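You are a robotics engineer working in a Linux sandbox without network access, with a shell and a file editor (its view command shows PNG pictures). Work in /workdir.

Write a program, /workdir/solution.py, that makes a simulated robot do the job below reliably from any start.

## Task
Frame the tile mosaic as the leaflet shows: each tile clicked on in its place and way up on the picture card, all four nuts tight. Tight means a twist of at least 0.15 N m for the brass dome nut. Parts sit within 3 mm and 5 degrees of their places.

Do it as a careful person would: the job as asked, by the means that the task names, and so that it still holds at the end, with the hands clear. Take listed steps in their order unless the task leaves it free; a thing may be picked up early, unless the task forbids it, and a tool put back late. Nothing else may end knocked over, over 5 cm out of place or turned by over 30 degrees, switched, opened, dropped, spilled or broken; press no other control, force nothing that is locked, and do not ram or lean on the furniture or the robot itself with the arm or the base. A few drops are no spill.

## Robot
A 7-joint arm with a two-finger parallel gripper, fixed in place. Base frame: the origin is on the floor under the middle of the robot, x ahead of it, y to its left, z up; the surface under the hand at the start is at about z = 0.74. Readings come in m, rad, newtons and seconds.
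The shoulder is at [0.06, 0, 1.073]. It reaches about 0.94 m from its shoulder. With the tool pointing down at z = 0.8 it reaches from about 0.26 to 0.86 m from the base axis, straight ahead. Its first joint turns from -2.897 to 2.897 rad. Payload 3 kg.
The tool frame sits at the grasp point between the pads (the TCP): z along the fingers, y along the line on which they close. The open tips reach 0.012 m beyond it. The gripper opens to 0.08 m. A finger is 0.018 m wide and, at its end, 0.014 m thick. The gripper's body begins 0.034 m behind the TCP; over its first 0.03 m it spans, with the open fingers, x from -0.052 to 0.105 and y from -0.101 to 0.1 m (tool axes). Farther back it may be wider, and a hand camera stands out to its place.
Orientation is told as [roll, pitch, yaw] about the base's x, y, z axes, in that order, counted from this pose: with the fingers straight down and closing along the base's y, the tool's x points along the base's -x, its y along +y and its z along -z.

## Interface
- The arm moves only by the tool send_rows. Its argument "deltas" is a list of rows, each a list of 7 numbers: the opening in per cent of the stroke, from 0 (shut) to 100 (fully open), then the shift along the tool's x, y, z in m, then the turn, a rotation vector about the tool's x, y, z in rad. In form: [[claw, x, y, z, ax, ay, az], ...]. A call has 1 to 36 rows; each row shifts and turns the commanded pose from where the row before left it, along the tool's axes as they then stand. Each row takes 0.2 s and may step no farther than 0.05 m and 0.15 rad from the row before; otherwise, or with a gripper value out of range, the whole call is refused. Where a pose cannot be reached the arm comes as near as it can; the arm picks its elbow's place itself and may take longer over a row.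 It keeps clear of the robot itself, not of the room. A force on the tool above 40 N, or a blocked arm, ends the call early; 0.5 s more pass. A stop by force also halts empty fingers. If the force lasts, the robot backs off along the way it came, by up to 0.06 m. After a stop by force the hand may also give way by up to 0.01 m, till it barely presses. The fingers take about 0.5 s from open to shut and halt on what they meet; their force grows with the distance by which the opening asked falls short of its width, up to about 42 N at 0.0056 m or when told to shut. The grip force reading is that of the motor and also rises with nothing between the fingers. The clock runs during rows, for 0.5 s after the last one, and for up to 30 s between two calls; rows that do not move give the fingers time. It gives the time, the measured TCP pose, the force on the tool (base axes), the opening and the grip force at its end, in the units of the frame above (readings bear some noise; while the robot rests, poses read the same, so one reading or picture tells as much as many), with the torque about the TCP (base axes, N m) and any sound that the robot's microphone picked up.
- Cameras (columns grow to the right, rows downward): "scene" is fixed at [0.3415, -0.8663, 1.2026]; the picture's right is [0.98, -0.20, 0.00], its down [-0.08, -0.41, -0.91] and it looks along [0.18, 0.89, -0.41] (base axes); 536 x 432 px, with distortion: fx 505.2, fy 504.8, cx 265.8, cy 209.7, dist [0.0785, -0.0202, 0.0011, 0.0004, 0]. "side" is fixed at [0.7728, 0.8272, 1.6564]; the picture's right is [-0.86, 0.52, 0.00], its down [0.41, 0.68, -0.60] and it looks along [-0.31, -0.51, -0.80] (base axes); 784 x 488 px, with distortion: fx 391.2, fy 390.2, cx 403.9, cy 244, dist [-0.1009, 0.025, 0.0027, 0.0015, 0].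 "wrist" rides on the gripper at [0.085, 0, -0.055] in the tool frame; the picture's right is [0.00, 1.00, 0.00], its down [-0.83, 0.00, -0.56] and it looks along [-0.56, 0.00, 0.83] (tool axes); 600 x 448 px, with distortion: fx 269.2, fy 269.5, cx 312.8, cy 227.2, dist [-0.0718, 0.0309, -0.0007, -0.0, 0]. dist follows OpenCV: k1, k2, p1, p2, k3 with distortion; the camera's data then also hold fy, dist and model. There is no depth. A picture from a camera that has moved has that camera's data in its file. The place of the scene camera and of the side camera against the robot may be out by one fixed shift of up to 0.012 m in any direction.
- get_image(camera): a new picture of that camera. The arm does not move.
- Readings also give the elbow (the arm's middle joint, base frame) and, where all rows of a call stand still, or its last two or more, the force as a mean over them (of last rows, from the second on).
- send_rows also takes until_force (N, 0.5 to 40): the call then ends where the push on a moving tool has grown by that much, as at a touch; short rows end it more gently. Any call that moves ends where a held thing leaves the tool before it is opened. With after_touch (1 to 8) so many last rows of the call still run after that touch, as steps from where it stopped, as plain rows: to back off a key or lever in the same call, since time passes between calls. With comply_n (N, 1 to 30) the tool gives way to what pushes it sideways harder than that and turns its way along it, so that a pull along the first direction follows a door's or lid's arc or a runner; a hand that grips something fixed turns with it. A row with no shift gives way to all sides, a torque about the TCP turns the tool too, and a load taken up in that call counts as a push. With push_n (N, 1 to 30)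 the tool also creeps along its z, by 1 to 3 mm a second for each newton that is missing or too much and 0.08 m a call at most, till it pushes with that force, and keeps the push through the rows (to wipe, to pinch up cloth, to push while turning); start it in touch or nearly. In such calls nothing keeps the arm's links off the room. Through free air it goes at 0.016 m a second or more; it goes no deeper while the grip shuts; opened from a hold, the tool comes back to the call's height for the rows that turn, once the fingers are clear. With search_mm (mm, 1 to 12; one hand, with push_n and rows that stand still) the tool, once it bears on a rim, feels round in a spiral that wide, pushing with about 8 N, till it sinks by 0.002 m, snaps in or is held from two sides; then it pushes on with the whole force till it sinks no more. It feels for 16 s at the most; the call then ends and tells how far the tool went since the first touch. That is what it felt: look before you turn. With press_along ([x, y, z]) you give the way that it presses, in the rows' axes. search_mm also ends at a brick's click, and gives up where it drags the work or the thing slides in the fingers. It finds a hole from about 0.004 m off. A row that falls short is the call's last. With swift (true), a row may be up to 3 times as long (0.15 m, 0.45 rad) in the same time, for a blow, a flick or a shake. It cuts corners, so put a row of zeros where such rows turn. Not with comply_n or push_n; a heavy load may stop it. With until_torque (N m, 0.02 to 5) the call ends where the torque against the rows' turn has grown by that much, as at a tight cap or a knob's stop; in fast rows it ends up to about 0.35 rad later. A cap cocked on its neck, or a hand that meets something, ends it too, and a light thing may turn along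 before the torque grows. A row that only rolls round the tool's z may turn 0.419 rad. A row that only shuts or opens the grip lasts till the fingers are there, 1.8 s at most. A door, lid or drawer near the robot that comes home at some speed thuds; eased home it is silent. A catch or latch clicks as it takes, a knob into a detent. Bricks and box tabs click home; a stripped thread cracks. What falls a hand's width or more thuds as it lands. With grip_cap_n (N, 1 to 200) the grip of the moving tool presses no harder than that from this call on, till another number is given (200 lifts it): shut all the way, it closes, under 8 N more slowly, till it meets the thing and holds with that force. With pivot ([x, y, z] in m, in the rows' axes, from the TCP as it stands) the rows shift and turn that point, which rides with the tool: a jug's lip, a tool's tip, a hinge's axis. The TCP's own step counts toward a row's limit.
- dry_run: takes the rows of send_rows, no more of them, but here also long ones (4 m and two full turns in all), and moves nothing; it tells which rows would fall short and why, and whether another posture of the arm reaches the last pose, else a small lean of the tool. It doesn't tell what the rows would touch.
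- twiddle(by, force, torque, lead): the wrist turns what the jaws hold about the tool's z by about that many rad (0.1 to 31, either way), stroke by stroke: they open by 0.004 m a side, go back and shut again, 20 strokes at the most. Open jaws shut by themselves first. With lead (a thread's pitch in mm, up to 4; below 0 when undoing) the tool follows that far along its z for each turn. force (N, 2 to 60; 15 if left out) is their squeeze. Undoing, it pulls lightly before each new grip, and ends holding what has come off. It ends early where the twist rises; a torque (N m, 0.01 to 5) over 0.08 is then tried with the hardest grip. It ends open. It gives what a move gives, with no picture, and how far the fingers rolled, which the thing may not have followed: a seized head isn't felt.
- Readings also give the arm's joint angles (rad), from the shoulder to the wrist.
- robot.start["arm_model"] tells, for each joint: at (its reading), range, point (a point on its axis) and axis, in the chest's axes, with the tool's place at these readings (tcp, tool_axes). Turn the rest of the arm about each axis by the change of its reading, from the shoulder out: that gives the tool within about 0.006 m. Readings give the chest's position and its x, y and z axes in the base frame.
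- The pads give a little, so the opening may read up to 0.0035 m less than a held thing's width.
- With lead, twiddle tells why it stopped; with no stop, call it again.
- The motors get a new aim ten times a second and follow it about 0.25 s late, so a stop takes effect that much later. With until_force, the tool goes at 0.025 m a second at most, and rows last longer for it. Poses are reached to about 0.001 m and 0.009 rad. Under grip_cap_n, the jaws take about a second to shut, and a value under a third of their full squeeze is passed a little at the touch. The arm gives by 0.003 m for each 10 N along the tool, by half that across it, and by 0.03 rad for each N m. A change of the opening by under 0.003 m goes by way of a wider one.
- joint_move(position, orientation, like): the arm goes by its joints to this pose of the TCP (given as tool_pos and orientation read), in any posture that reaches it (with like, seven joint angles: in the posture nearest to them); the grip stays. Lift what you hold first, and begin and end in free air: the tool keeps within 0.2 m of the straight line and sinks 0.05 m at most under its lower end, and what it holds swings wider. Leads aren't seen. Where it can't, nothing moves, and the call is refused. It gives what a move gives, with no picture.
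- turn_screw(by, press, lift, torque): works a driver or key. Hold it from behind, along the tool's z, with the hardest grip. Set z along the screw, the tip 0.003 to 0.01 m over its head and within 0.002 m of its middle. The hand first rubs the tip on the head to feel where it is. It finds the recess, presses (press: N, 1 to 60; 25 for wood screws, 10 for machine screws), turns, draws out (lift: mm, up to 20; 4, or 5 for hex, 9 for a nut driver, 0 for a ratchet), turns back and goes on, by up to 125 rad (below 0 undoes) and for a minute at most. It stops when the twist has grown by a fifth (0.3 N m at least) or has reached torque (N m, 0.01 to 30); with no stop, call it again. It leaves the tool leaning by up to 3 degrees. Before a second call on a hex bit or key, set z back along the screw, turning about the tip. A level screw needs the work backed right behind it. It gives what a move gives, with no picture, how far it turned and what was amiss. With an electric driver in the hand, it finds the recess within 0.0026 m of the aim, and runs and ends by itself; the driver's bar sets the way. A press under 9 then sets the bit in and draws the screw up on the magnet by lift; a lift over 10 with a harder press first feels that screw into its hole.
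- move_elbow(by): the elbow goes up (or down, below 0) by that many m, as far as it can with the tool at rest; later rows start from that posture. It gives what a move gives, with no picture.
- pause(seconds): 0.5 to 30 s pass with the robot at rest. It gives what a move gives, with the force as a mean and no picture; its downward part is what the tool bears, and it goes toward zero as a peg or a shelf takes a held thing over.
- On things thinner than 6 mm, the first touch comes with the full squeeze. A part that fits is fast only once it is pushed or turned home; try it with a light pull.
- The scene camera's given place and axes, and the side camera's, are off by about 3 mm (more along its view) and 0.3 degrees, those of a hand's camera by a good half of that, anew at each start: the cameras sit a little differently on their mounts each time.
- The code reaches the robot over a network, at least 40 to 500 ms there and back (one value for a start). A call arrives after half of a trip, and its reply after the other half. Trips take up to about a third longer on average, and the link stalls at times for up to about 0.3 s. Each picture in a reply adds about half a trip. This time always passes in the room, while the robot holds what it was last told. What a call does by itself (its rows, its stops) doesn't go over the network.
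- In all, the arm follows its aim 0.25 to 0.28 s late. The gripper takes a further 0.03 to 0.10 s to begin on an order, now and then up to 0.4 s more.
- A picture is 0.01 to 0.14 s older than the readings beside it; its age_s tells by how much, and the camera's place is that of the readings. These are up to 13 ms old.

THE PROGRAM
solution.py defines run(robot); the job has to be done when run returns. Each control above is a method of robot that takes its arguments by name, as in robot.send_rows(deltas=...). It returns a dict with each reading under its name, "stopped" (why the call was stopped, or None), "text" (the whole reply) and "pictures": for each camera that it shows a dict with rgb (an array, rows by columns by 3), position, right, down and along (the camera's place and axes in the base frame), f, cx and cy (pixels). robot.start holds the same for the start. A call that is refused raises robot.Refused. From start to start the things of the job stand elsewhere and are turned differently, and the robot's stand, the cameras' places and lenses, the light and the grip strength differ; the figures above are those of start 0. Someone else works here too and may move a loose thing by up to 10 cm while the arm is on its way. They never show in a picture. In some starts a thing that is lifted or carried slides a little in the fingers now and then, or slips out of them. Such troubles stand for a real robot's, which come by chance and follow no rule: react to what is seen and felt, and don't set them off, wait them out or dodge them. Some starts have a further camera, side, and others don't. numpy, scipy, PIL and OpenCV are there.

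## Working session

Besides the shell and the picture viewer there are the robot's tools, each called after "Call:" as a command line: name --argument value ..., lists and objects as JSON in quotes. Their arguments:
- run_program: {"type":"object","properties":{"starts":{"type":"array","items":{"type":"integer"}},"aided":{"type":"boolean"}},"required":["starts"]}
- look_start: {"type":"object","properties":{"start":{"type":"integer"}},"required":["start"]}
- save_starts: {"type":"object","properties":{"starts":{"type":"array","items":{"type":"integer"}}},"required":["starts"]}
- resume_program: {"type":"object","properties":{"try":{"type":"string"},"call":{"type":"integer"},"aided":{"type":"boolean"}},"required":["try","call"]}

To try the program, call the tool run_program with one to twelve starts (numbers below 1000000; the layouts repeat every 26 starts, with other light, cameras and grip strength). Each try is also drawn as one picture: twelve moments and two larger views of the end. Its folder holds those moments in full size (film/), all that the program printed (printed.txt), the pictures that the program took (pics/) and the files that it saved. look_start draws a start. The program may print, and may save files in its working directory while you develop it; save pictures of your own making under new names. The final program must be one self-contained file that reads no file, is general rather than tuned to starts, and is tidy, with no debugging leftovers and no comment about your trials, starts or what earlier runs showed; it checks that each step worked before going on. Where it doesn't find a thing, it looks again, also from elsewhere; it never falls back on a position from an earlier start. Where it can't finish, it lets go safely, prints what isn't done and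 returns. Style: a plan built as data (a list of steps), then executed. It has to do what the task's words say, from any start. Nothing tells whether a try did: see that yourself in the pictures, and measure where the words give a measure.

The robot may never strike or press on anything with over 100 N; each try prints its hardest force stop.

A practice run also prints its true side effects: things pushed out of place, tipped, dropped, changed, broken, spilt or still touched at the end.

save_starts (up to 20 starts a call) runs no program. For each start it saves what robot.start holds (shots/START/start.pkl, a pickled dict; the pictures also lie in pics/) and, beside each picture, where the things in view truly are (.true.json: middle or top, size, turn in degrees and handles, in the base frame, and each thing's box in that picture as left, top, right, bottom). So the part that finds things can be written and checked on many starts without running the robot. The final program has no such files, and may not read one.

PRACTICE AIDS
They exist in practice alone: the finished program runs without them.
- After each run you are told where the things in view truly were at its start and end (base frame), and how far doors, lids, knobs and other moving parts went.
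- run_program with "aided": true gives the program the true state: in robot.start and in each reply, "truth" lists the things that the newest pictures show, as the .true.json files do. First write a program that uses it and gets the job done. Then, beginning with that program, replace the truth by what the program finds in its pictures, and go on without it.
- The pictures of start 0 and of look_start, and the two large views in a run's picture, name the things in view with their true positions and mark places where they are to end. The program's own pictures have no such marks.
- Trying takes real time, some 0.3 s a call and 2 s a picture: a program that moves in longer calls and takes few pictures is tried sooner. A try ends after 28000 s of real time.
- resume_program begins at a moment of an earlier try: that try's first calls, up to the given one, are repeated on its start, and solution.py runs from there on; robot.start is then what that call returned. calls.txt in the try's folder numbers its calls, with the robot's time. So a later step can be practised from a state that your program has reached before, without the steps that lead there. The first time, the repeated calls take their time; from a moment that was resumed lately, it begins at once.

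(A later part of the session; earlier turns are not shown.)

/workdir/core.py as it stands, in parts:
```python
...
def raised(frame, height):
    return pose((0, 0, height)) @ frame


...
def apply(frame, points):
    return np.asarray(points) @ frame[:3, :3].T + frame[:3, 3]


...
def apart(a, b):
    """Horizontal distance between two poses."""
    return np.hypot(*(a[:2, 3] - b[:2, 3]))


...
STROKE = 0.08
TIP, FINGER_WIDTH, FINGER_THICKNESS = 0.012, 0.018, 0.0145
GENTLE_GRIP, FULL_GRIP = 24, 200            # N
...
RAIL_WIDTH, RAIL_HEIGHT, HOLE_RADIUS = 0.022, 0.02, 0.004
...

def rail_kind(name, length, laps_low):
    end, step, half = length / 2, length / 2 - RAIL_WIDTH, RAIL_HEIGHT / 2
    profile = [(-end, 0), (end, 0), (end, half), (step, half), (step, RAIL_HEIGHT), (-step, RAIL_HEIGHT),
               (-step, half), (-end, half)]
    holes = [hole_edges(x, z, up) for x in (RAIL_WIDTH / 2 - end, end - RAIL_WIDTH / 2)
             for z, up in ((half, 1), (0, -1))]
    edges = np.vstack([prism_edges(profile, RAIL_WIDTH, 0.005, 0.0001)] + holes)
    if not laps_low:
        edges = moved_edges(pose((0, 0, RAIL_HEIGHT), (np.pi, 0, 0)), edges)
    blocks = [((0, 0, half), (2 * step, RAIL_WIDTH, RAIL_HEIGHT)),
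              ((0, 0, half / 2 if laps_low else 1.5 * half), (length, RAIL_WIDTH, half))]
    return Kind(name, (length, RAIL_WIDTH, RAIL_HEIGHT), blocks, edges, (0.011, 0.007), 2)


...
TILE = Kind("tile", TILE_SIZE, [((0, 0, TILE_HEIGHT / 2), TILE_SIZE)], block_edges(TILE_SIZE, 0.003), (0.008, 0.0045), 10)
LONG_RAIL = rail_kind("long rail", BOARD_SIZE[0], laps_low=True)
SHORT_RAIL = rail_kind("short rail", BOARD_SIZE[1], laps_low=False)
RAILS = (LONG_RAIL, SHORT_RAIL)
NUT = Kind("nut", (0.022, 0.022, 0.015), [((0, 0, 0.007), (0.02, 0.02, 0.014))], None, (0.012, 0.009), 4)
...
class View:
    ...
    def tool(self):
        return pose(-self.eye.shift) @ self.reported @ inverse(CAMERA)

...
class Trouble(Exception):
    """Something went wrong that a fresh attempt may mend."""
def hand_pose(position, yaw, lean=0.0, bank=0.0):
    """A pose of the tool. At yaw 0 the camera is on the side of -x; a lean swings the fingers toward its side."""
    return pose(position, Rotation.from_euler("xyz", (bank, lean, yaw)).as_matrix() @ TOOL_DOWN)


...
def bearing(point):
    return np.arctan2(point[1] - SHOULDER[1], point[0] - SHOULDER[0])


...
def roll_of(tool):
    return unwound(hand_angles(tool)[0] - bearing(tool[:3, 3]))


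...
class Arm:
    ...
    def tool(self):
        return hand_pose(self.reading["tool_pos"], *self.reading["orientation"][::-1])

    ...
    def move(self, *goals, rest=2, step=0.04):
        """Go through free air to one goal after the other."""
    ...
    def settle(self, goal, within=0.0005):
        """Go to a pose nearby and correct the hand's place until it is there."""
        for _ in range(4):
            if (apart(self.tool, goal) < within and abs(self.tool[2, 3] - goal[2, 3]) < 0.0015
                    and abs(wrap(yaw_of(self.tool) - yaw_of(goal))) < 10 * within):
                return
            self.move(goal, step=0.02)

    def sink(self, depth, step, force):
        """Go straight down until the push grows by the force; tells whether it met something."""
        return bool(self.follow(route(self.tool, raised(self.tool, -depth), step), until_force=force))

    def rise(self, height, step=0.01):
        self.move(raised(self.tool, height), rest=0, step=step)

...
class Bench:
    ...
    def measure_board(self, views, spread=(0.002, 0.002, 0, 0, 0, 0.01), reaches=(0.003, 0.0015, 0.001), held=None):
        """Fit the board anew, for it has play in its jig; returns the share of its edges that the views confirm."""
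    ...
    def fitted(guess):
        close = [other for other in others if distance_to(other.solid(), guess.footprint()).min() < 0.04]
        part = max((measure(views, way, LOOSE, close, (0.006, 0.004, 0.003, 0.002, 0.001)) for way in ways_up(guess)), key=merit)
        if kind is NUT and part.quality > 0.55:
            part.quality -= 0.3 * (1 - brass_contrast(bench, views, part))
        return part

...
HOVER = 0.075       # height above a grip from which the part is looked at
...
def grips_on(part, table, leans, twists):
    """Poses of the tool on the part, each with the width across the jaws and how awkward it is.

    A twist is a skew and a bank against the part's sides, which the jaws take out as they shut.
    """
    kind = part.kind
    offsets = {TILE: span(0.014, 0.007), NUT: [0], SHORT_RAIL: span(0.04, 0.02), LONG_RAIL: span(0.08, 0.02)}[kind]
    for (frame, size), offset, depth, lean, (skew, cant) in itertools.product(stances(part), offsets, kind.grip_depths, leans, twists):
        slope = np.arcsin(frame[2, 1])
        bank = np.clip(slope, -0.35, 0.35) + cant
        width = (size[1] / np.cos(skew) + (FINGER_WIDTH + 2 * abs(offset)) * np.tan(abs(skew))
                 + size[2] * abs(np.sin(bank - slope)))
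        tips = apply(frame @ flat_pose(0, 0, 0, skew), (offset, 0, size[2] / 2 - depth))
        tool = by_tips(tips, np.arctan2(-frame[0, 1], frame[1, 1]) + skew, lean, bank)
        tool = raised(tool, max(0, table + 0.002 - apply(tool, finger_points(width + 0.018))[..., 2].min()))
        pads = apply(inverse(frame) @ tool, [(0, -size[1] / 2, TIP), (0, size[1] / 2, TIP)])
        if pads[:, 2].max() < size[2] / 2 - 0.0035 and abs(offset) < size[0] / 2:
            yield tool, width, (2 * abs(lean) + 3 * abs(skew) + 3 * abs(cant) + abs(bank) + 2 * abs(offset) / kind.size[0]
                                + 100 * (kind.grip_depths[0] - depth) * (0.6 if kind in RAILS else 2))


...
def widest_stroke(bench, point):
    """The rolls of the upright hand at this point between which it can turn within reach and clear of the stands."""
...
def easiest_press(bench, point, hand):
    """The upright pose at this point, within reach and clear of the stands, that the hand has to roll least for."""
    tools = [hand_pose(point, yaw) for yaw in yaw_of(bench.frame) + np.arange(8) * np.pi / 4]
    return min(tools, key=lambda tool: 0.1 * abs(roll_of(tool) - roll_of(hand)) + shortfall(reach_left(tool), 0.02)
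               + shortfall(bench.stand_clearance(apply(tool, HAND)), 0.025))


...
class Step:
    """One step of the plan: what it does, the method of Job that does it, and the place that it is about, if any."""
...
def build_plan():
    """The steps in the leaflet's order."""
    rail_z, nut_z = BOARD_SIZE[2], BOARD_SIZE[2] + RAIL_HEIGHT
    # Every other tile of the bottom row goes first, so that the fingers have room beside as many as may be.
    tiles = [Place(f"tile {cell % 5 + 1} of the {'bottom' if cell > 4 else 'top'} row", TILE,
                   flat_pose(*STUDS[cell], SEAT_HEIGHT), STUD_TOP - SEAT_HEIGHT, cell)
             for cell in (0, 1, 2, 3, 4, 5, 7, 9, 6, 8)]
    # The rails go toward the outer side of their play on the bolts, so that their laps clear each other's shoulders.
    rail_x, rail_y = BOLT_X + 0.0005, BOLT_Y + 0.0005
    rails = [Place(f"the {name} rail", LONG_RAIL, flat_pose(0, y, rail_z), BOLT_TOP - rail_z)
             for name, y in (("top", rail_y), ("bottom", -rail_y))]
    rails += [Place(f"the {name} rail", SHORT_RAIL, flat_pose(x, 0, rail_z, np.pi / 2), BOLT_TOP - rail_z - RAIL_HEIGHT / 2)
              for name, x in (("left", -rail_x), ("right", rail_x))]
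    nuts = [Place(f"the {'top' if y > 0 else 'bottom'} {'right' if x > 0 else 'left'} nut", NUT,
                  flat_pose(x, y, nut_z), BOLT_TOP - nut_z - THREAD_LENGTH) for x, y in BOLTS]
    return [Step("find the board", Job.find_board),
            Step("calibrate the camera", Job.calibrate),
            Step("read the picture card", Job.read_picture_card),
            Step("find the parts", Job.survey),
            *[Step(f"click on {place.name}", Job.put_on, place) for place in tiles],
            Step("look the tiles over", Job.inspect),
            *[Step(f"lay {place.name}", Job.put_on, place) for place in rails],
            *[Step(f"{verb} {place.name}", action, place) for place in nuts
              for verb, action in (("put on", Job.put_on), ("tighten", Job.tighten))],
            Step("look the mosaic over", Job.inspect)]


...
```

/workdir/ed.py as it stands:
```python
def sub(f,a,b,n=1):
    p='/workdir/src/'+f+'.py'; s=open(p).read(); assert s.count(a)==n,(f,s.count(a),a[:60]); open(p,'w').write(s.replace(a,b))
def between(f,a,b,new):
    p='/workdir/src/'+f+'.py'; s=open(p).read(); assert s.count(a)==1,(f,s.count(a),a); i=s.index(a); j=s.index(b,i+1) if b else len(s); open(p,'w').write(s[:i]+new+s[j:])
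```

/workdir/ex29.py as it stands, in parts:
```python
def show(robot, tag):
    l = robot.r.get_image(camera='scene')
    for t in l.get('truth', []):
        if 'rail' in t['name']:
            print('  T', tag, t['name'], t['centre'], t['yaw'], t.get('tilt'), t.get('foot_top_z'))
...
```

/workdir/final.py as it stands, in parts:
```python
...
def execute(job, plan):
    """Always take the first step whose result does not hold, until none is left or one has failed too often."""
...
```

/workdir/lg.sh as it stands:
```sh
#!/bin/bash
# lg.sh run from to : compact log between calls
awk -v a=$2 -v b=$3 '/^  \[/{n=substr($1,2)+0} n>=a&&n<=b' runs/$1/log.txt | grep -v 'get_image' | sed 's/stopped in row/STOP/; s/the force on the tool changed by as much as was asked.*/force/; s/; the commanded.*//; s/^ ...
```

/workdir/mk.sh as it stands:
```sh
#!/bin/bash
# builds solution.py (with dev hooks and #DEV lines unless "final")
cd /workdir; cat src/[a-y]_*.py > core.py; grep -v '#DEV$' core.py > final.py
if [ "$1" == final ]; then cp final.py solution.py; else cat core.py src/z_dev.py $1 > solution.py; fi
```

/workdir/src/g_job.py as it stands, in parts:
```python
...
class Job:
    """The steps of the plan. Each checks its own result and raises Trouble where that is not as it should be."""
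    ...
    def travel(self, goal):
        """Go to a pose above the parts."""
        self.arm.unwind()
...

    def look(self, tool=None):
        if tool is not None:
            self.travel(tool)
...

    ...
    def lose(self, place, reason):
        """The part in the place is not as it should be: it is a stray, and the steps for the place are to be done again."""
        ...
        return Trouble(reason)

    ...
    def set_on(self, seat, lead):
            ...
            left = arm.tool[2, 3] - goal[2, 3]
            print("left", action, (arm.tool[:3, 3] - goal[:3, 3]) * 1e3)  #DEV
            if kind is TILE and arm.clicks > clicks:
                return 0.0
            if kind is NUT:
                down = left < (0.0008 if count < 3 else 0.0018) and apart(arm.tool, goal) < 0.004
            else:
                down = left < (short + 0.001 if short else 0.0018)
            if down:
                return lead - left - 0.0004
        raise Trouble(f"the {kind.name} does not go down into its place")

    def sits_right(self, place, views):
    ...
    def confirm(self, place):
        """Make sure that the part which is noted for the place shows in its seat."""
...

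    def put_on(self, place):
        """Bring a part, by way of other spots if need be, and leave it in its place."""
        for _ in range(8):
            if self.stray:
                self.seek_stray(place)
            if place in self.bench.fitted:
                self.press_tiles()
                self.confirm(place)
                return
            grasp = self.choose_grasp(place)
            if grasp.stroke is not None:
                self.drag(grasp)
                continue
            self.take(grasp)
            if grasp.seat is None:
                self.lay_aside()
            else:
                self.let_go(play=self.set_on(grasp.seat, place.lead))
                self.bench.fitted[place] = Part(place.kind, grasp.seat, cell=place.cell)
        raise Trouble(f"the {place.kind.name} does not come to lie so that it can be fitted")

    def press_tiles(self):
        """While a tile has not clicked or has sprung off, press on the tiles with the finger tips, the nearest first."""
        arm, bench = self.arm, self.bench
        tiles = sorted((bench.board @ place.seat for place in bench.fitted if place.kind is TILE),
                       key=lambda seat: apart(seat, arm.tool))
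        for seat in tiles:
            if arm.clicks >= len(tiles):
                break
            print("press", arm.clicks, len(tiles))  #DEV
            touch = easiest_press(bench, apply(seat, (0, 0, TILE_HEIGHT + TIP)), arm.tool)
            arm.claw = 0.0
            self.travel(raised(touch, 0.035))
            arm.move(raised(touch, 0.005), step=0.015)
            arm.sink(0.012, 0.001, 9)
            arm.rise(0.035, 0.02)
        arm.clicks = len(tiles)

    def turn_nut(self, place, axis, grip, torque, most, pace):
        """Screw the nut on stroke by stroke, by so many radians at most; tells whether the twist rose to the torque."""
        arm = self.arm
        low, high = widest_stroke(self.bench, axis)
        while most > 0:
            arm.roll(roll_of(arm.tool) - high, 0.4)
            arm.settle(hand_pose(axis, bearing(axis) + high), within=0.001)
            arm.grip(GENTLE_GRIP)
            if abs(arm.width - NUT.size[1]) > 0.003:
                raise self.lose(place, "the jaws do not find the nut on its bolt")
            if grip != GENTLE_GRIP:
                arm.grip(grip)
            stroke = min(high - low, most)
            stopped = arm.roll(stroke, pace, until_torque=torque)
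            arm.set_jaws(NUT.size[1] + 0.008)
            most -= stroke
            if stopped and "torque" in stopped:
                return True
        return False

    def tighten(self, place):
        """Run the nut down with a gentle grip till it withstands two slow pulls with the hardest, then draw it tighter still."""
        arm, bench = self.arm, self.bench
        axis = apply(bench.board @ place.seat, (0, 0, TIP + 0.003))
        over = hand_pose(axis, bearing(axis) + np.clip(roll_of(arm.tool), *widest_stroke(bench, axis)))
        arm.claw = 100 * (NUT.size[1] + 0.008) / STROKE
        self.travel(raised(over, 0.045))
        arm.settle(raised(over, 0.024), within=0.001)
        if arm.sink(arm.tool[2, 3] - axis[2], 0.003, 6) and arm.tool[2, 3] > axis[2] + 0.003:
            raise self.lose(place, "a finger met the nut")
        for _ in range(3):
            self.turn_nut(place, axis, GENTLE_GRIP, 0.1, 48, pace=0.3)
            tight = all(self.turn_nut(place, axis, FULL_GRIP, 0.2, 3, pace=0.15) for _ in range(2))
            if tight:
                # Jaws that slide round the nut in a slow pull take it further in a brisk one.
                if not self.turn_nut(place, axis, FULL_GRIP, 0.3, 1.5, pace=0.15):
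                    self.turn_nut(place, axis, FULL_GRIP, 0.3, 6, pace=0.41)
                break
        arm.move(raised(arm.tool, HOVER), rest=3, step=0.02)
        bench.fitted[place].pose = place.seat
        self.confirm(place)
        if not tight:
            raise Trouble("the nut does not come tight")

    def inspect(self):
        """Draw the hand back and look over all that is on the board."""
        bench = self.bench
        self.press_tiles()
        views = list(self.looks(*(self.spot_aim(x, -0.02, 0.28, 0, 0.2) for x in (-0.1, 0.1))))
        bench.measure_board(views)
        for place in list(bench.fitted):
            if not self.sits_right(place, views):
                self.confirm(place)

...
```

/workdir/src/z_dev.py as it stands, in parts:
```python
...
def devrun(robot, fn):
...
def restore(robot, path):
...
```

```bash
cd /workdir; rm -rf src_ctx9; cp -r src src_ctx9; python3 - <<'F'
from ed import *
sub('a_base','def rail_kind(name, length, laps_low):','def rail_kind(name, length, laps_low, grip_depths):')
sub('a_base','blocks, edges, (0.011, 0.007), 2)','blocks, edges, grip_depths, 2)')
sub('a_base','laps_low=True)','laps_low=True, grip_depths=(0.011, 0.007))')
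sub('a_base','laps_low=False)','laps_low=False, grip_depths=(0.007, 0.011))')
sub('f_grasp','100 * (kind.grip_depths[0] - depth) *','100 * abs(kind.grip_depths[0] - depth) *')
sub('g_job','''            if down:
                return lead - left - 0.0004
''','''            if down:
                # A short rail that is raised out of the laps may come down on a long rail's shoulder.
                return RAIL_HEIGHT / 2 - 0.0015 if kind is SHORT_RAIL else lead - left - 0.0004
''')
sub('g_job','''    def put_on(self, place):''','''    def press_on(self, place, force):
        """Press on the middle of the part in the place with the finger tips; returns by how much it stands too high."""
        arm, bench = self.arm, self.bench
        touch = easiest_press(bench, apply(bench.board @ place.seat, (0, 0, place.kind.size[2] + TIP)), arm.tool)
        arm.claw = 0.0
        self.travel(raised(touch, 0.035))
        arm.settle(raised(touch, 0.015), within=0.002)
        arm.sink(arm.tool[2, 3] - touch[2, 3] + 0.007, 0.0012, force)
        proud = arm.tool[2, 3] - touch[2, 3]
        print("proud", place.name, round(proud * 1e3, 1))  #DEV
        arm.rise(0.035, 0.02)
        return proud

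    def feel_seat(self, place):
        """Make sure by touch that the part is all the way down, which a picture from above may not show."""
        if abs(self.press_on(place, 4)) > 0.0022:
            raise self.lose(place, f"the {place.kind.name} is not down on its seat")

    def put_on(self, place):''')
sub('g_job','''                self.press_tiles()
                self.confirm(place)
                return
''','''                self.press_tiles()
                self.confirm(place)
                if place.kind in RAILS:
                    self.feel_seat(place)
                return
''')
between('g_job','    def press_tiles(self):','    def turn_nut(','''    def press_tiles(self):
        """While a tile has not clicked or has sprung off, press on the tiles, the nearest first."""
        arm, bench = self.arm, self.bench
        tiles = [place for place in bench.fitted if place.kind is TILE]
        for place in sorted(tiles, key=lambda place: apart(bench.board @ place.seat, arm.tool)):
            if arm.clicks < len(tiles):
                self.press_on(place, 9)
        arm.clicks = len(tiles)

''')
between('g_job','    def tighten(self, place):','    def inspect(','''    def draw_tight(self, place, axis):
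        """Run the nut down with a gentle grip and tighten it with the hardest; tells whether it then withstands a slow pull."""
        def pull(torque, most, pace=0.15):
            return self.turn_nut(place, axis, FULL_GRIP, torque, most, pace)

        self.turn_nut(place, axis, GENTLE_GRIP, 0.1, 48, pace=0.3)
        if not all(pull(0.2, 3) for _ in range(2)):
            return False
        # Jaws that slide round the nut in a slow pull take it further in a brisk one.
        if not pull(0.3, 1.5):
            pull(0.3, 6, pace=0.41)
        return pull(0.2, 3)

    def tighten(self, place):
        """Tighten the nut that sits on its bolt, and make sure that it is down on the rails."""
        arm, bench = self.arm, self.bench
        axis = apply(bench.board @ place.seat, (0, 0, TIP + 0.003))
        over = hand_pose(axis, bearing(axis) + np.clip(roll_of(arm.tool), *widest_stroke(bench, axis)))
        arm.claw = 100 * (NUT.size[1] + 0.008) / STROKE
        self.travel(raised(over, HOVER))
        bench.measure_board([self.look()])
        axis = apply(bench.board @ place.seat, (0, 0, TIP + 0.003))
        over[:3, 3] = axis
        arm.settle(raised(over, 0.024), within=0.001)
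        if arm.sink(arm.tool[2, 3] - axis[2], 0.003, 6) and arm.tool[2, 3] > axis[2] + 0.003:
            raise self.lose(place, "a finger met the nut")
        tight = any(self.draw_tight(place, axis) for _ in range(3))
        arm.move(raised(arm.tool, HOVER), rest=3, step=0.02)
        bench.fitted[place].pose = place.seat
        self.confirm(place)
        if not tight:
            raise Trouble("the nut does not come tight")
        self.feel_seat(place)

''')
sub('h_plan','''("tighten", Job.tighten))],
''','''("tighten", Job.tighten))],
            *[Step(f"go over {place.name} again", Job.tighten, place) for place in nuts],
''')
F
grep -n "def tighten" -A22 src/g_job.py
```

```text
476:    def tighten(self, place):
477-        """Tighten the nut that sits on its bolt, and make sure that it is down on the rails."""
478-        arm, bench = self.arm, self.bench
479-        axis = apply(bench.board @ place.seat, (0, 0, TIP + 0.003))
480-        over = hand_pose(axis, bearing(axis) + np.clip(roll_of(arm.tool), *widest_stroke(bench, axis)))
481-        arm.claw = 100 * (NUT.size[1] + 0.008) / STROKE
482-        self.travel(raised(over, HOVER))
483-        bench.measure_board([self.look()])
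484-        axis = apply(bench.board @ place.seat, (0, 0, TIP + 0.003))
485-        over[:3, 3] = axis
486-        arm.settle(raised(over, 0.024), within=0.001)
487-        if arm.sink(arm.tool[2, 3] - axis[2], 0.003, 6) and arm.tool[2, 3] > axis[2] + 0.003:
488-            raise self.lose(place, "a finger met the nut")
489-        tight = any(self.draw_tight(place, axis) for _ in range(3))
490-        arm.move(raised(arm.tool, HOVER), rest=3, step=0.02)
491-        bench.fitted[place].pose = place.seat
492-        self.confirm(place)
493-        if not tight:
494-            raise Trouble("the nut does not come tight")
495-        self.feel_seat(place)
496-
497-    def inspect(self):
498-        """Draw the hand back and look over all that is on the board."""
```

```bash
cd /workdir; python3 - <<'F'
from ed import *
between('g_job','''        axis = apply(bench.board @ place.seat, (0, 0, TIP + 0.003))
        over = hand_pose(axis, bearing(axis) + np.clip''','        if arm.sink(arm.tool[2, 3] - axis[2], 0.003, 6)','''        grip = apply(place.seat, (0, 0, TIP + 0.003))
        axis = apply(bench.board, grip)
        yaw = bearing(axis) + np.clip(roll_of(arm.tool), *widest_stroke(bench, axis))
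        arm.claw = 100 * (NUT.size[1] + 0.008) / STROKE
        bench.measure_board([self.look(raised(hand_pose(axis, yaw), HOVER))])
        axis = apply(bench.board, grip)
        arm.settle(raised(hand_pose(axis, yaw), 0.024), within=0.001)
''')
F
cat > ex29.py <<'F'
def fn(robot):
    job,plan=restore(robot,'/workdir/runs/045_start235/state_244.pkz')
    job.done={s for s in job.done if s.what!='lay the left rail'}
    execute(job,plan)
def run(robot): devrun(robot,fn)
F
./mk.sh ex29.py; python3 -c "import solution"; python3 -m pyflakes final.py 2>&1 | head
```

```text
python3.13: No module named pyflakes
```

Call:
resume_program --try "045_start235" --call 244

```text
start 235: the program ran to its end; ended at 1899 s after 718 calls; force stops 0; side effects: none; picture: runs/047_start235/film.png
truly, at the start (base frame, m): long frame rail middle [0.307, 0.218, 0.75], turned -89.0 degrees; short frame rail middle [0.558, 0.339, 0.75], turned 4.0 degrees; long frame rail middle [0.372, 0.016, 0.75], turned -94.0 degrees; short frame rail middle [0.522, -0.148, 0.75], turned -1.0 degrees; brass dome nut middle [0.291, 0.452, 0.747], turned -59.0 degrees; brass dome nut middle [0.443, 0.5, 0.747], turned -47.0 degrees; brass dome nut middle [0.298, -0.092, 0.747], turned 177.0 degrees; brass dome nut middle [0.367, -0.419, 0.747], turned 121.0 degrees; red poured tile middle [0.66, -0.277, 0.746], turned -136.0 degrees; orange poured tile middle [0.595, 0.512, 0.746], turned 8.0 degrees; yellow poured tile middle [0.514, -0.414, 0.746], turned -167.0 degrees; green poured tile middle [0.401, 0.361, 0.746], turned -65.0 degrees; teal poured tile middle [0.532, 0.413, 0.746], turned -49.0 degrees; purple poured tile middle [0.326, -0.239, 0.746],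 turned -106.0 degrees; pink poured tile middle [0.364, 0.511, 0.746], turned -37.0 degrees; white poured tile middle [0.529, -0.318, 0.746], turned 106.0 degrees
truly, at the end (base frame, m): long frame rail middle [0.44, 0.1, 0.762], turned -91.0 degrees; short frame rail middle [0.527, 0.283, 0.762], turned -1.0 degrees; long frame rail middle [0.61, 0.098, 0.762], turned -91.0 degrees; short frame rail middle [0.523, -0.085, 0.762], turned -1.0 degrees; brass dome nut middle [0.439, -0.084, 0.779], turned -160.0 degrees; brass dome nut middle [0.441, 0.284, 0.779], turned -102.0 degrees; brass dome nut middle [0.611, 0.283, 0.779], turned -166.0 degrees; brass dome nut middle [0.609, -0.085, 0.779], turned -29.0 degrees; red poured tile middle [0.559, 0.231, 0.764], turned -90.0 degrees; orange poured tile middle [0.558, 0.165, 0.764], turned -90.0 degrees; yellow poured tile middle [0.558, 0.099, 0.764], turned -91.0 degrees; green poured tile middle [0.557, 0.033, 0.764], turned -91.0 degrees; teal poured tile middle [0.557, -0.033, 0.764], turned -90.0 degrees; purple poured tile middle [0.493, 0.232, 0.764], turned -91.0 degrees; pink poured tile middle [0.492, 0.166, 0.764], turned -92.0 degrees; white poured tile middle [0.492, 0.1, 0.764], turned -91.0 degrees
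"lay the left rail": the short rail is not down on its seat.
"put on the top right nut": the part has slipped from the jaws.
"put on the top right nut": the part has slipped from the jaws.
The mosaic is framed.
```

```bash
cd /workdir; grep -E "^(STEP|proud|stray|grasp|release|left|Trouble|confirm the .* (rail|nut))" runs/047_start235/log.txt | cut -c1-130 | head -90; grep -A60 "^STEP go over the bottom left" runs/047_start235/log.txt | grep -E "until_torque|STEP" | sed -E 's/claw.*\| t/t/; s/stopped in row/STOP/' | cut -c1-190
```

```text
STEP lay the left rail 0
confirm the left rail 0.77 [ 0.2725 -0.8848  1.0021] [ 0.4712 -8.7269 -5.4258]
proud the left rail 6.7
Trouble with "lay the left rail": the short rail is not down on its seat.
STEP lay the left rail 5
stray 0.86 [-183.0516   -0.7888   26.6619] 0.06 False False
grasp the left rail False None 0.82 [0.5243 0.2846 0.7813] [-0.0053  0.     -0.1392] 0.04298876264947198
release 0.0 0.0
stray 0.94 [-258.1583    0.8127   10.2835] 0.01 False True
grasp the left rail True None 0.52 [0.5262 0.3581 0.7647] [3.1413 0.     0.    ] 0.039999999999999994
left align [-0.5139 -0.1685  4.499 ]
left lower [-0.3139 -1.0685  4.599 ]
left feel [-1.6139  1.8315  4.499 ]
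left feel [-1.6139  0.1315  4.399 ]
left align [0.5861 0.1315 4.399 ]
left feel [-1.7139 -1.0685 -1.501 ]
release 0.006611111111111111 0.0085
confirm the left rail 0.9 [-0.4543 -0.914  -0.1893] [0.9225 9.5334 3.6428]
proud the left rail 0.4
STEP lay the right rail 66
grasp the right rail True None 0.53 [ 0.5215 -0.1485  0.7647] [3.1246 0.     0.    ] 0.039999999999999994
left align [0.469  0.5031 6.7759]
left lower [0.169  0.4031 5.8759]
left feel [-2.431   0.1031 -0.3241]
release 0.005666666666666667 0.0085
confirm the right rail 0.92 [-0.946  -0.1122  0.8081] [ 0.2077  2.0623 -6.9941]
proud the right rail 0.5
STEP put on the bottom left nut 95
grasp the bottom left nut True None 0.01 [0.443  0.4996 0.7547] [-1.9219  0.      0.    ] 0.039999999999999994
left align [-0.0572 -0.0685 -0.1345]
release 0.0 0.0027
confirm the bottom left nut 0.96 [-0.2319 -0.1247  0.0083] [ 0.7942 -0.3658  0.0123]
STEP tighten the bottom left nut 111
confirm the bottom left nut 0.94 [-0.4399  0.279   0.0247] [0.199  0.4572 0.0058]
proud the bottom left nut 0.6
STEP put on the top right nut 182
grasp the top right nut True None 0.0 [ 0.3667 -0.4198  0.7547] [2.267 0.    0.   ] 0.039999999999999994
Trouble with "put on the top right nut": the part has slipped from the jaws.
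STEP put on the top right nut 190
stray 0.93 [ 520.2292 -159.5718    7.4915] 3.09 False False
grasp the top right nut False None 0.7 [ 0.3614 -0.4166  0.7562] [-0.8902 -0.35    0.0033] 0.039999999999999994
release 0.0 0.0
stray 0.97 [ 568.5989 -136.308     7.4984] 3.12 False False
grasp the top right nut False None 0.7 [ 0.3859 -0.4645  0.7561] [-1.2225 -0.35    0.0015] 0.039999999999999994
release 0.0 0.0
stray 0.98 [ 559.7433 -140.4703   10.9389] 1.59 False False
grasp the top right nut False None 0.87 [ 0.3788 -0.4586  0.7617] [ 0.2602 -0.3447 -0.1808] 0.039999999999999994
release 0.0 0.0
stray 0.91 [ 560.939  -141.4218    7.8017] 0.03 False True
grasp the top right nut True None 0.01 [ 0.3822 -0.4607  0.7547] [1.9207 0.     0.    ] 0.039999999999999994
Trouble with "put on the top right nut": the part has slipped from the jaws.
STEP put on the top right nut 267
stray 0.93 [243.2753  53.094    7.7091] 0.02 False True
grasp the top right nut True None 0.01 [ 0.5774 -0.1435  0.7547] [2.6644 0.     0.    ] 0.039999999999999994
left align [-0.2036  0.3177 -0.3669]
release 0.0 0.003
confirm the top right nut 0.85 [0.1351 0.4907 0.1299] [-0.2289 -0.6236 -0.0201]
STEP tighten the top right nut 300
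confirm the top right nut 0.88 [-0.1807  0.1788  0.0869] [-0.2083 -0.8645 -0.0083]
proud the top right nut 0.6
STEP put on the bottom right nut 368
grasp the bottom right nut True None 0.0 [0.2908 0.4523 0.7547] [-1.9196  0.      0.    ] 0.039999999999999994
left align [-0.497   0.3169 -0.9764]
release 0.0 0.0036
confirm the bottom right nut 0.96 [-0.026  -0.2575  0.2258] [ 0.5261  0.1414 -0.0048]
STEP tighten the bottom right nut 385
confirm the bottom right nut 0.85 [ 0.4898 -0.2012  0.1886] [ 0.3324 -0.4838 -0.0058]
proud the bottom right nut 0.6
STEP put on the top left nut 453
grasp the top left nut False None 0.6 [ 0.2993 -0.0953  0.7559] [-0.8762  0.3    -0.    ] 0.039999999999999994
release 0.0 0.0
stray 0.96 [ 240.9551 -158.207     7.6527] 0.01 False True
grasp the top left nut True None 0.01 [ 0.3661 -0.1407  0.7547] [2.3476 0.     0.    ] 0.039999999999999994
left align [ 0.0398  0.2987 -0.7337]
release 0.0 0.0033
confirm the top left nut 0.77 [-0.3871  0.4252 -0.3286] [0.076  0.1753 0.0151]
STEP tighten the top left nut 490
confirm the top left nut 0.96 [-0.0381  0.6001  0.0449] [0.0919 0.1503 0.0673]
proud the top left nut 0.3
STEP go over the bottom left nut again 564
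confirm the bottom left nut 0.98 [0.2747 0.3754 0.0102] [ 0.1735  0.8071 -0.0464]
proud the bottom left nut 0.4
STEP go over the top right nut again 604
confirm the top right nut 0.9 [-0.2322 -0.0341  0.287 ] [-0.0792 -0.3239  0.0021]
proud the top right nut 0.4
STEP go over the bottom right nut again 639
confirm the bottom right nut 0.81 [-0.2626  0.1852 -0.0835] [ 0.3493 -0.205  -0.0445]
proud the bottom right nut 0.6
STEP go over the top left nut again 676
confirm the top left nut 0.81 [0.4041 0.1344 0.0876] [-0.6835  0.4177 -0.0279]
STEP go over the bottom left nut again 564
  [572] send until_torque=0.1 n=18 t 1698.8 [0.4413, 0.2838, 0.7863] [-0.002, -0.001, -2.672] F [0.9, -0.2, 0.2] M [0.01, -0.03, 0.18] w 0.0215 STOP 3: the torque grew by the amount asked; t
  [577] send until_torque=0.2 n=21 t 1704.9 [0.4414, 0.2838, 0.7863] [0.0, -0.002, -2.567] F [0.7, 1.1, -0.3] M [-0.06, -0.03, -0.17] w 0.021 STOP 3: the torque grew by the amount asked; the
  [582] send until_torque=0.2 n=21 t 1710.9 [0.4416, 0.284, 0.7864] [0.0, -0.002, -2.569] F [-0.1, 0.3, 0.2] M [0.13, 0.05, -0.03] w 0.0207 STOP 3: the torque grew by the amount asked; the c
  [587] send until_torque=0.3 n=11 t 1718.5 [0.4416, 0.2836, 0.7872] [0.0, -0.004, 2.48] F [0.3, -1.1, 3.7] M [0.07, -0.07, 0.27] w 0.021  
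  [592] send until_torque=0.3 n=13 t 1725.2 [0.4416, 0.2838, 0.7873] [0.0, 0.0, 3.088] F [0.2, -0.8, -0.1] M [0.07, -0.03, -0.09] w 0.0205 STOP 3: the torque grew by the amount asked; the co
  [597] send until_torque=0.2 n=21 t 1730.8 [0.4415, 0.2839, 0.7873] [0.0, 0.002, -2.578] F [-0.4, 0.3, 0.3] M [-0.01, 0.1, -0.07] w 0.0206 STOP 3: the torque grew by the amount asked; the c
STEP go over the top right nut again 604
  [612] send until_torque=0.1 n=18 t 1754.7 [0.6083, -0.0854, 0.7867] [0.0, 0.002, 3.135] F [0.8, 0.8, 0.2] M [0.05, 0.04, -0.02] w 0.0215 STOP 2: the torque grew by the amount asked; the co
  [617] send until_torque=0.2 n=21 t 1760.7 [0.6083, -0.0852, 0.7867] [0.0, 0.0, 2.892] F [0.7, -0.1, 0.1] M [-0.02, 0.03, -0.16] w 0.0206 STOP 3: the torque grew by the amount asked; the co
```

```bash
cd /workdir; ./lg.sh 047_start235 40 92 175 | grep -v "^close\|^grasp" | tail -62; for r in 037 045; do for f in runs/${r}_*/log.txt; do awk '/^STEP/{s=$0} /^left/ && s~/(left|right) rail/{gsub(/[\[\]]/," "); printf "%s %.1f ", substr($2,1,1), $5} /^release/ && s~/(left|right) rail/{printf "| "}' $f; done; done
```

```text
[44] until_force=6 n=8 claw=40.0 sum=[-0.   0.  23.7] | t 586.4 [0.5252 0.3576 0.7651] [-0.002 0.002 -3.14] F [0.2 -0.3 -0.5] M [0.0 0.03 -0.02] w 0.0398  
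[45] grip_cap_n=24 n=1 claw=0.0 sum=[0. 0. 0.] | t 587.9 [0.5253 0.3573 0.7653] [0.002 -0.003 -3.14] F [-0.07 -0.07 0.02] M [0.0 0.01 0.03] w 0.0215  
[46] grip_cap_n=200 n=1 claw=0.0 sum=[0. 0. 0.] | t 589.3 [0.5253 0.3573 0.7653] [0.002 -0.003 -3.14] F [0.05 0.14 -0.13] M [0.0 0.02 -0.02] w 0.0209  
[47] n=6 claw=0.0 sum=[ -0.2   0.1 -62. ] | t 591.1 [0.5255 0.3576 0.8266] [0.002 -0.003 -3.14] F [-0.3 -0.3 -0.4] M [-0.01 0.02 -0.02] w 0.0209  
[48] n=5 claw=0.0 sum=[-2.1 73.8 -0.6] | t 592.8 [0.5238 0.2846 0.8272] [0.002 0.0 3.137] F [-0.13 -0.42 -0.27] M [0.01 0.01 -0.01] w 0.0209  
held short rail [-0.099   0.2177  0.8051] [ 0.11   -5.5478  3.4238] 0.83 0.83
board [ 0.854  -0.4429 -0.    ] 1.3784110301272794
[50] n=4 claw=0.0 sum=[-0.1  0.8 27.1] | t 594.6 [0.5237 0.2837 0.8009] [0.002 0.0 -3.138] F [0.09 0.1 -0.5] M [-0.01 0.04 0.03] w 0.0209  
[51] until_force=6 n=22 claw=0.0 sum=[-0.  -0.1 25.8] | t 598.8 [0.5232 0.2836 0.7826] [0.0 0.007 -3.138] F [0.2 -0.1 -1.1] M [0.0 -0.03 -0.07] w 0.0209 STOP 18: force
left align [-0.5139 -0.1685  4.499 ]
[52] until_force=6 n=7 claw=0.0 sum=[-0.1  0.   7.5] | t 600.2 [0.5234 0.2827 0.7827] [0.0 0.007 -3.138] F [-0.3 -0.6 -0.7] M [-0.03 0.0 -0.02] w 0.0209 STOP 3: force
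left lower [-0.3139 -1.0685  4.599 ]
[53] push_n=6 search_mm=4 n=3 claw=0.0 sum=[0. 0. 0.] | t 605.6 [0.5221 0.2856 0.7826] [0.002 0.004 -3.135] F [-0.46 0.15 5.47] M [0.01 0.04 -0.05] w 0.0209 STOP 3: it sank an
left feel [-1.6139  1.8315  4.499 ]
[54] push_n=6 search_mm=4 n=3 claw=0.0 sum=[0. 0. 0.] | t 610.8 [0.5221 0.2839 0.7825] [0.0 0.004 -3.136] F [0.32 -0.75 5.39] M [0.02 0.05 -0.05] w 0.0209 STOP 3: it sank and 
left feel [-1.6139  0.1315  4.399 ]
[55] n=2 claw=0.0 sum=[  0.1   0.  -17.6] | t 611.9 [0.5213 0.2836 0.8] [0.0 0.007 -3.134] F [-0.2 0.3 -0.6] M [0.0 0.02 0.03] w 0.0209  
[56] n=3 claw=0.0 sum=[ 2.4 -0.2 -0.1] | t 613.1 [0.5237 0.2841 0.7997] [0.0 0.007 -3.134] F [-0.03 -0.19 -0.33] M [-0.02 0.0 0.04] w 0.0209  
[57] until_force=6 n=21 claw=0.0 sum=[-0.2  0.  24.6] | t 617.4 [0.5243 0.2839 0.7825] [0.0 0.003 3.14] F [-0.7 0.5 1.0] M [0.02 -0.05 0.04] w 0.0209 STOP 18: force
left align [0.5861 0.1315 4.399 ]
[58] push_n=6 search_mm=4 n=3 claw=0.0 sum=[0. 0. 0.] | t 628.7 [0.522 0.2827 0.7766] [0.0 -0.03 -3.136] F [-0.53 0.23 4.78] M [0.02 -0.02 -0.01] w 0.0209 STOP 3: it sank and 
left feel [-1.7139 -1.0685 -1.501 ]
release 0.006611111111111111 0.0085
[59] n=3 claw=0.0 sum=[-0.3  0.  -8.5] | t 630.0 [0.5219 0.2827 0.7851] [0.0 -0.03 -3.136] F [0.8 -0.2 -1.0] M [0.0 0.02 0.01] w 0.0209  
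[60] n=1 claw=30.9 sum=[0. 0. 0.] | t 631.4 [0.5219 0.2826 0.7849] [0.0 -0.03 -3.136] F [-0.3 -0.04 -0.11] M [-0.01 -0.01 0.02] w 0.031  
[61] n=12 claw=30.9 sum=[ -2.2   0.  -75. ] | t 634.5 [0.5218 0.2822 0.8596] [0.0 -0.03 -3.136] F [-0.12 -0.03 0.18] M [-0.03 0.0 0.0] w 0.031  
confirm the left rail 0.9 [-0.4543 -0.914  -0.1893] [0.9225 9.5334 3.6428]
[63] n=5 claw=0.0 sum=[ 2.7 -1.5 40.8] | t 636.5 [0.524 0.284 0.8186] [-0.002 -0.002 3.138] F [0.29 -0.02 -0.32] M [0.02 0.0 0.01] w 0.0001  
[64] n=3 claw=0.0 sum=[-0.4  0.3 19.9] | t 637.8 [0.5241 0.2829 0.7985] [-0.002 -0.002 3.138] F [-0.13 0.1 -0.03] M [0.02 -0.02 -0.01] w 0.0001  
[65] until_force=4 n=19 claw=0.0 sum=[ 0.   0.  21.8] | t 641.7 [0.5233 0.2845 0.7841] [-0.002 -0.002 3.136] F [-0.3 -0.4 -0.3] M [0.02 -0.04 0.0] w 0.0001 STOP 16: force
proud the left rail 0.4
[66] n=2 claw=0.0 sum=[ -0.1  -0.1 -35. ] | t 642.8 [0.5234 0.2838 0.8191] [-0.002 -0.002 3.138] F [-0.4 -0.6 0.4] M [0.01 -0.04 -0.01] w 0.0001  
STEP lay the right rail 66
[67] n=1 claw=6.1 sum=[0. 0. 0.] | t 644.2 [0.5233 0.2842 0.819] [0.005 0.004 3.138] F [-0.37 -0.08 -0.14] M [-0.02 -0.01 -0.01] w 0.0058  
[68] n=36 claw=80.0 sum=[193.3  24.4   0.4] | t 652.4 [0.523 -0.0134 0.8317] [0.005 0.131 0.127] F [0.4 0.2 -0.1] M [0.02 0.01 -0.05] w 0.0803  
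[69] n=26 claw=80.0 sum=[ -91.6 -113.1  -24. ] | t 658.4 [0.5233 -0.1803 0.8386] [0.0 0.202 -1.583] F [-0.27 0.0 0.29] M [-0.02 0.02 0.02] w 0.0803  
[71] n=36 claw=80.0 sum=[-5.1  9.9 -0.5] | t 666.5 [0.5201 -0.1511 0.8401] [-0.003 0.012 2.761] F [-1.1 -0.4 -0.4] M [0.0 -0.02 -0.02] w 0.0803  
[72] n=6 claw=80.0 sum=[-0.8 -2.3 -0.1] | t 668.4 [0.5203 -0.149 0.8401] [-0.002 0.0 3.121] F [-0.22 -0.11 -0.07] M [0.03 -0.01 -0.01] w 0.0803  
[74] n=5 claw=40.0 sum=[ 1.5 -0.9 51.4] | t 670.7 [0.5219 -0.1488 0.7883] [-0.002 -0.002 3.129] F [0.55 -0.18 -0.17] M [-0.01 0.03 0.03] w 0.0401  
[75] until_force=6 n=8 claw=40.0 sum=[ 0.   0.  23.6] | t 673.0 [0.5216 -0.1477 0.7659] [-0.002 -0.002 3.129] F [-0.7 0.2 -0.4] M [-0.01 0.01 -0.01] w 0.0401  
[76] grip_cap_n=24 n=1 claw=0.0 sum=[0. 0. 0.] | t 674.5 [0.5215 -0.1478 0.766] [-0.002 -0.002 3.129] F [0.24 0.03 -0.06] M [0.01 -0.03 0.01] w 0.0214  
[77] grip_cap_n=200 n=1 claw=0.0 sum=[0. 0. 0.] | t 675.4 [0.5215 -0.1478 0.7661] [-0.004 -0.002 3.129] F [-0.09 -0.05 -0.14] M [0.02 0.0 0.01] w 0.0208  
[78] n=6 claw=0.0 sum=[ -0.1  -0.2 -62. ] | t 677.3 [0.5211 -0.148 0.8274] [-0.003 -0.002 3.127] F [-0.3 0.1 -0.9] M [0.0 -0.02 -0.01] w 0.0208  
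[79] n=5 claw=0.0 sum=[  3.1 -62.7  -0.6] | t 679.0 [0.5249 -0.0851 0.8283] [0.0 0.0 -3.138] F [0.12 0.33 -0.69] M [0.01 -0.01 0.02] w 0.0208  
held short rail [-0.1188  0.1452  0.2266] [ 0.0231 -5.642   3.7401] 0.8 0.8
board [ 0.8514  0.024  -0.    ] 7.904183276705483
[81] n=4 claw=0.0 sum=[ 0.6  0.2 28. ] | t 680.7 [0.5257 -0.0844 0.7998] [0.007 0.002 -3.131] F [-0.22 -0.16 -0.54] M [0.0 0.03 0.01] w 0.0208  
[82] n=3 claw=0.0 sum=[-0.2  0.9 -0.5] | t 682.0 [0.5254 -0.0858 0.8007] [-0.005 0.003 -3.131] F [-0.24 0.05 -0.69] M [-0.02 0.01 -0.01] w 0.0208  
[83] n=3 claw=0.0 sum=[ 0.1 -0.5  0.4] | t 683.3 [0.5254 -0.0858 0.8007] [-0.005 0.003 -3.131] F [0.1 -0.08 -0.85] M [-0.01 0.02 -0.01] w 0.0208  
[84] n=3 claw=0.0 sum=[ 0.1 -0.5  0.4] | t 684.5 [0.5262 -0.0853 0.8001] [0.002 0.008 -3.131] F [-0.24 0.18 -0.37] M [-0.02 0.01 0.0] w 0.0208  
[85] until_force=6 n=21 claw=0.0 sum=[-0.2 -0.  24.8] | t 688.4 [0.526 -0.0848 0.7851] [0.005 0.012 -3.131] F [-0.3 0.3 0.9] M [0.03 -0.05 0.01] w 0.0208 STOP 16: force
left align [0.469  0.5031 6.7759]
[86] until_force=6 n=9 claw=0.0 sum=[-0.1 -0.   9.8] | t 689.9 [0.5257 -0.0849 0.7842] [0.009 0.014 -3.131] F [-0.3 -0.1 0.8] M [0.0 -0.08 -0.06] w 0.0208 STOP 4: force
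left lower [0.169  0.4031 5.8759]
[87] push_n=6 search_mm=4 n=3 claw=0.0 sum=[0. 0. 0.] | t 696.4 [0.5231 -0.0852 0.778] [-0.002 -0.014 -3.142] F [-0.3 -0.1 4.71] M [0.02 0.0 0.02] w 0.0208 STOP 3: it sank and
left feel [-2.431   0.1031 -0.3241]
release 0.005666666666666667 0.0085
[88] n=3 claw=0.0 sum=[-0.1 -0.  -8.5] | t 697.6 [0.5235 -0.0852 0.7867] [-0.002 -0.014 -3.142] F [0.5 0.5 -1.3] M [0.01 0.02 -0.03] w 0.0208  
[89] n=1 claw=30.8 sum=[0. 0. 0.] | t 698.7 [0.5236 -0.0853 0.7867] [-0.002 -0.014 -3.142] F [0.15 0.12 -0.12] M [-0.01 0.0 0.01] w 0.0311  
[90] n=12 claw=30.8 sum=[ -1.   -0.1 -75. ] | t 701.9 [0.5233 -0.0855 0.8611] [-0.002 -0.014 -3.142] F [-0.21 0.18 0.22] M [-0.01 0.01 0.02] w 0.0311  
confirm the right rail 0.92 [-0.946  -0.1122  0.8081] [ 0.2077  2.0623 -6.9941]
[92] n=5 claw=0.0 sum=[ 0.8  0.2 42.4] | t 703.9 [0.5237 -0.0856 0.8185] [0.0 -0.003 3.142] F [0.18 -0.03 -0.17] M [-0.01 0.02 -0.03] w 0.0  
a -0.1 | a -0.3 | a -0.4 | a 9.3 l 9.2 l 9.2 f -0.4 | a 6.0 l 5.9 l 22.0 f 18.2 f 5.9 l 21.5 a 17.6 f 5.1 f -0.2 | a -0.3 | a -0.5 | a -0.7 | a -0.4 | a -0.6 | a -0.5 | a 5.0 l 5.0 l 5.0 f -0.7 | a 5.4 l 5.1 l 5.1 f -0.3 | a 3.4 l 3.1 l 3.0 f 2.7 f -0.6 | a 0.1 | a -0.9 | a -0.3 | a 3.1 l 2.8 l 2.9 f -0.1 | a 8.8 l -0.2 | a 5.4 l 5.3 l 21.1 f 17.3 f 5.1 l 5.4 a 17.5 f 5.3 f 5.4 | a 8.7 l -0.4 | a 8.8 l 6.5 l 7.4 f 0.6 | a -0.2 | a 0.0 | a -0.3 | a 9.3 l 5.2 l 5.2 f -0.6 | a 5.5 l 5.7 f -0.5 | a -0.3 | a -0.3 | a 7.2 l 7.0 f 1.2 | a -0.3 | a 9.2 l 8.1 f 5.4 f -0.1 | a -0.6 | a -0.4 | a 14.0 l 13.8 f -0.5 | a 10.0 l 10.0 f -0.1 | a 9.8 l 9.8 f -0.5 | a -0.2 | a 9.2 l 6.4 f -0.1 | a 5.1 l 5.1 f -0.7 | a 6.3 l 5.9 f -0.7 | a 13.3 l 9.3 f -0.6 | a 5.5 l 5.3 f -0.6 | a 9.5 l 9.5 f -0.3 | a 7.9 l 7.9 f -1.0 | | a -0.4 | a -0.5 | a 7.3 l 6.7 f -0.8 | a 9.2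 l 9.3 f -0.9 | a 5.3 l 5.3 f -0.4 | 
```

```bash
cd /workdir; python3 - <<'F'
from ed import *
between('g_job','    def press_on(self, place, force):','    def put_on(','''    def press_home(self, place):
        """Press on the part in the place with the finger tips and feel that it is down, which a picture may not show."""
        arm, bench = self.arm, self.bench
        touch = easiest_press(bench, apply(bench.board @ place.seat, (0, 0, place.kind.size[2] + TIP)), arm.tool)
        arm.claw = 0.0
        self.travel(raised(touch, 0.035))
        arm.settle(raised(touch, 0.015), within=0.002)
        arm.sink(arm.tool[2, 3] - touch[2, 3] + 0.007, 0.0012, 9)
        proud = arm.tool[2, 3] - touch[2, 3]
        print("proud", place.name, round(proud * 1e3, 1))  #DEV
        arm.rise(0.035, 0.02)
        if abs(proud) > 0.0022:
            raise self.lose(place, f"the {place.kind.name} is not down on its seat")

''')
sub('g_job','self.feel_seat(place)','self.press_home(place)',2)
sub('g_job','self.press_on(place, 9)','self.press_home(place)')
F
./mk.sh; python3 -c "import solution"
```

```text
(no output)
```

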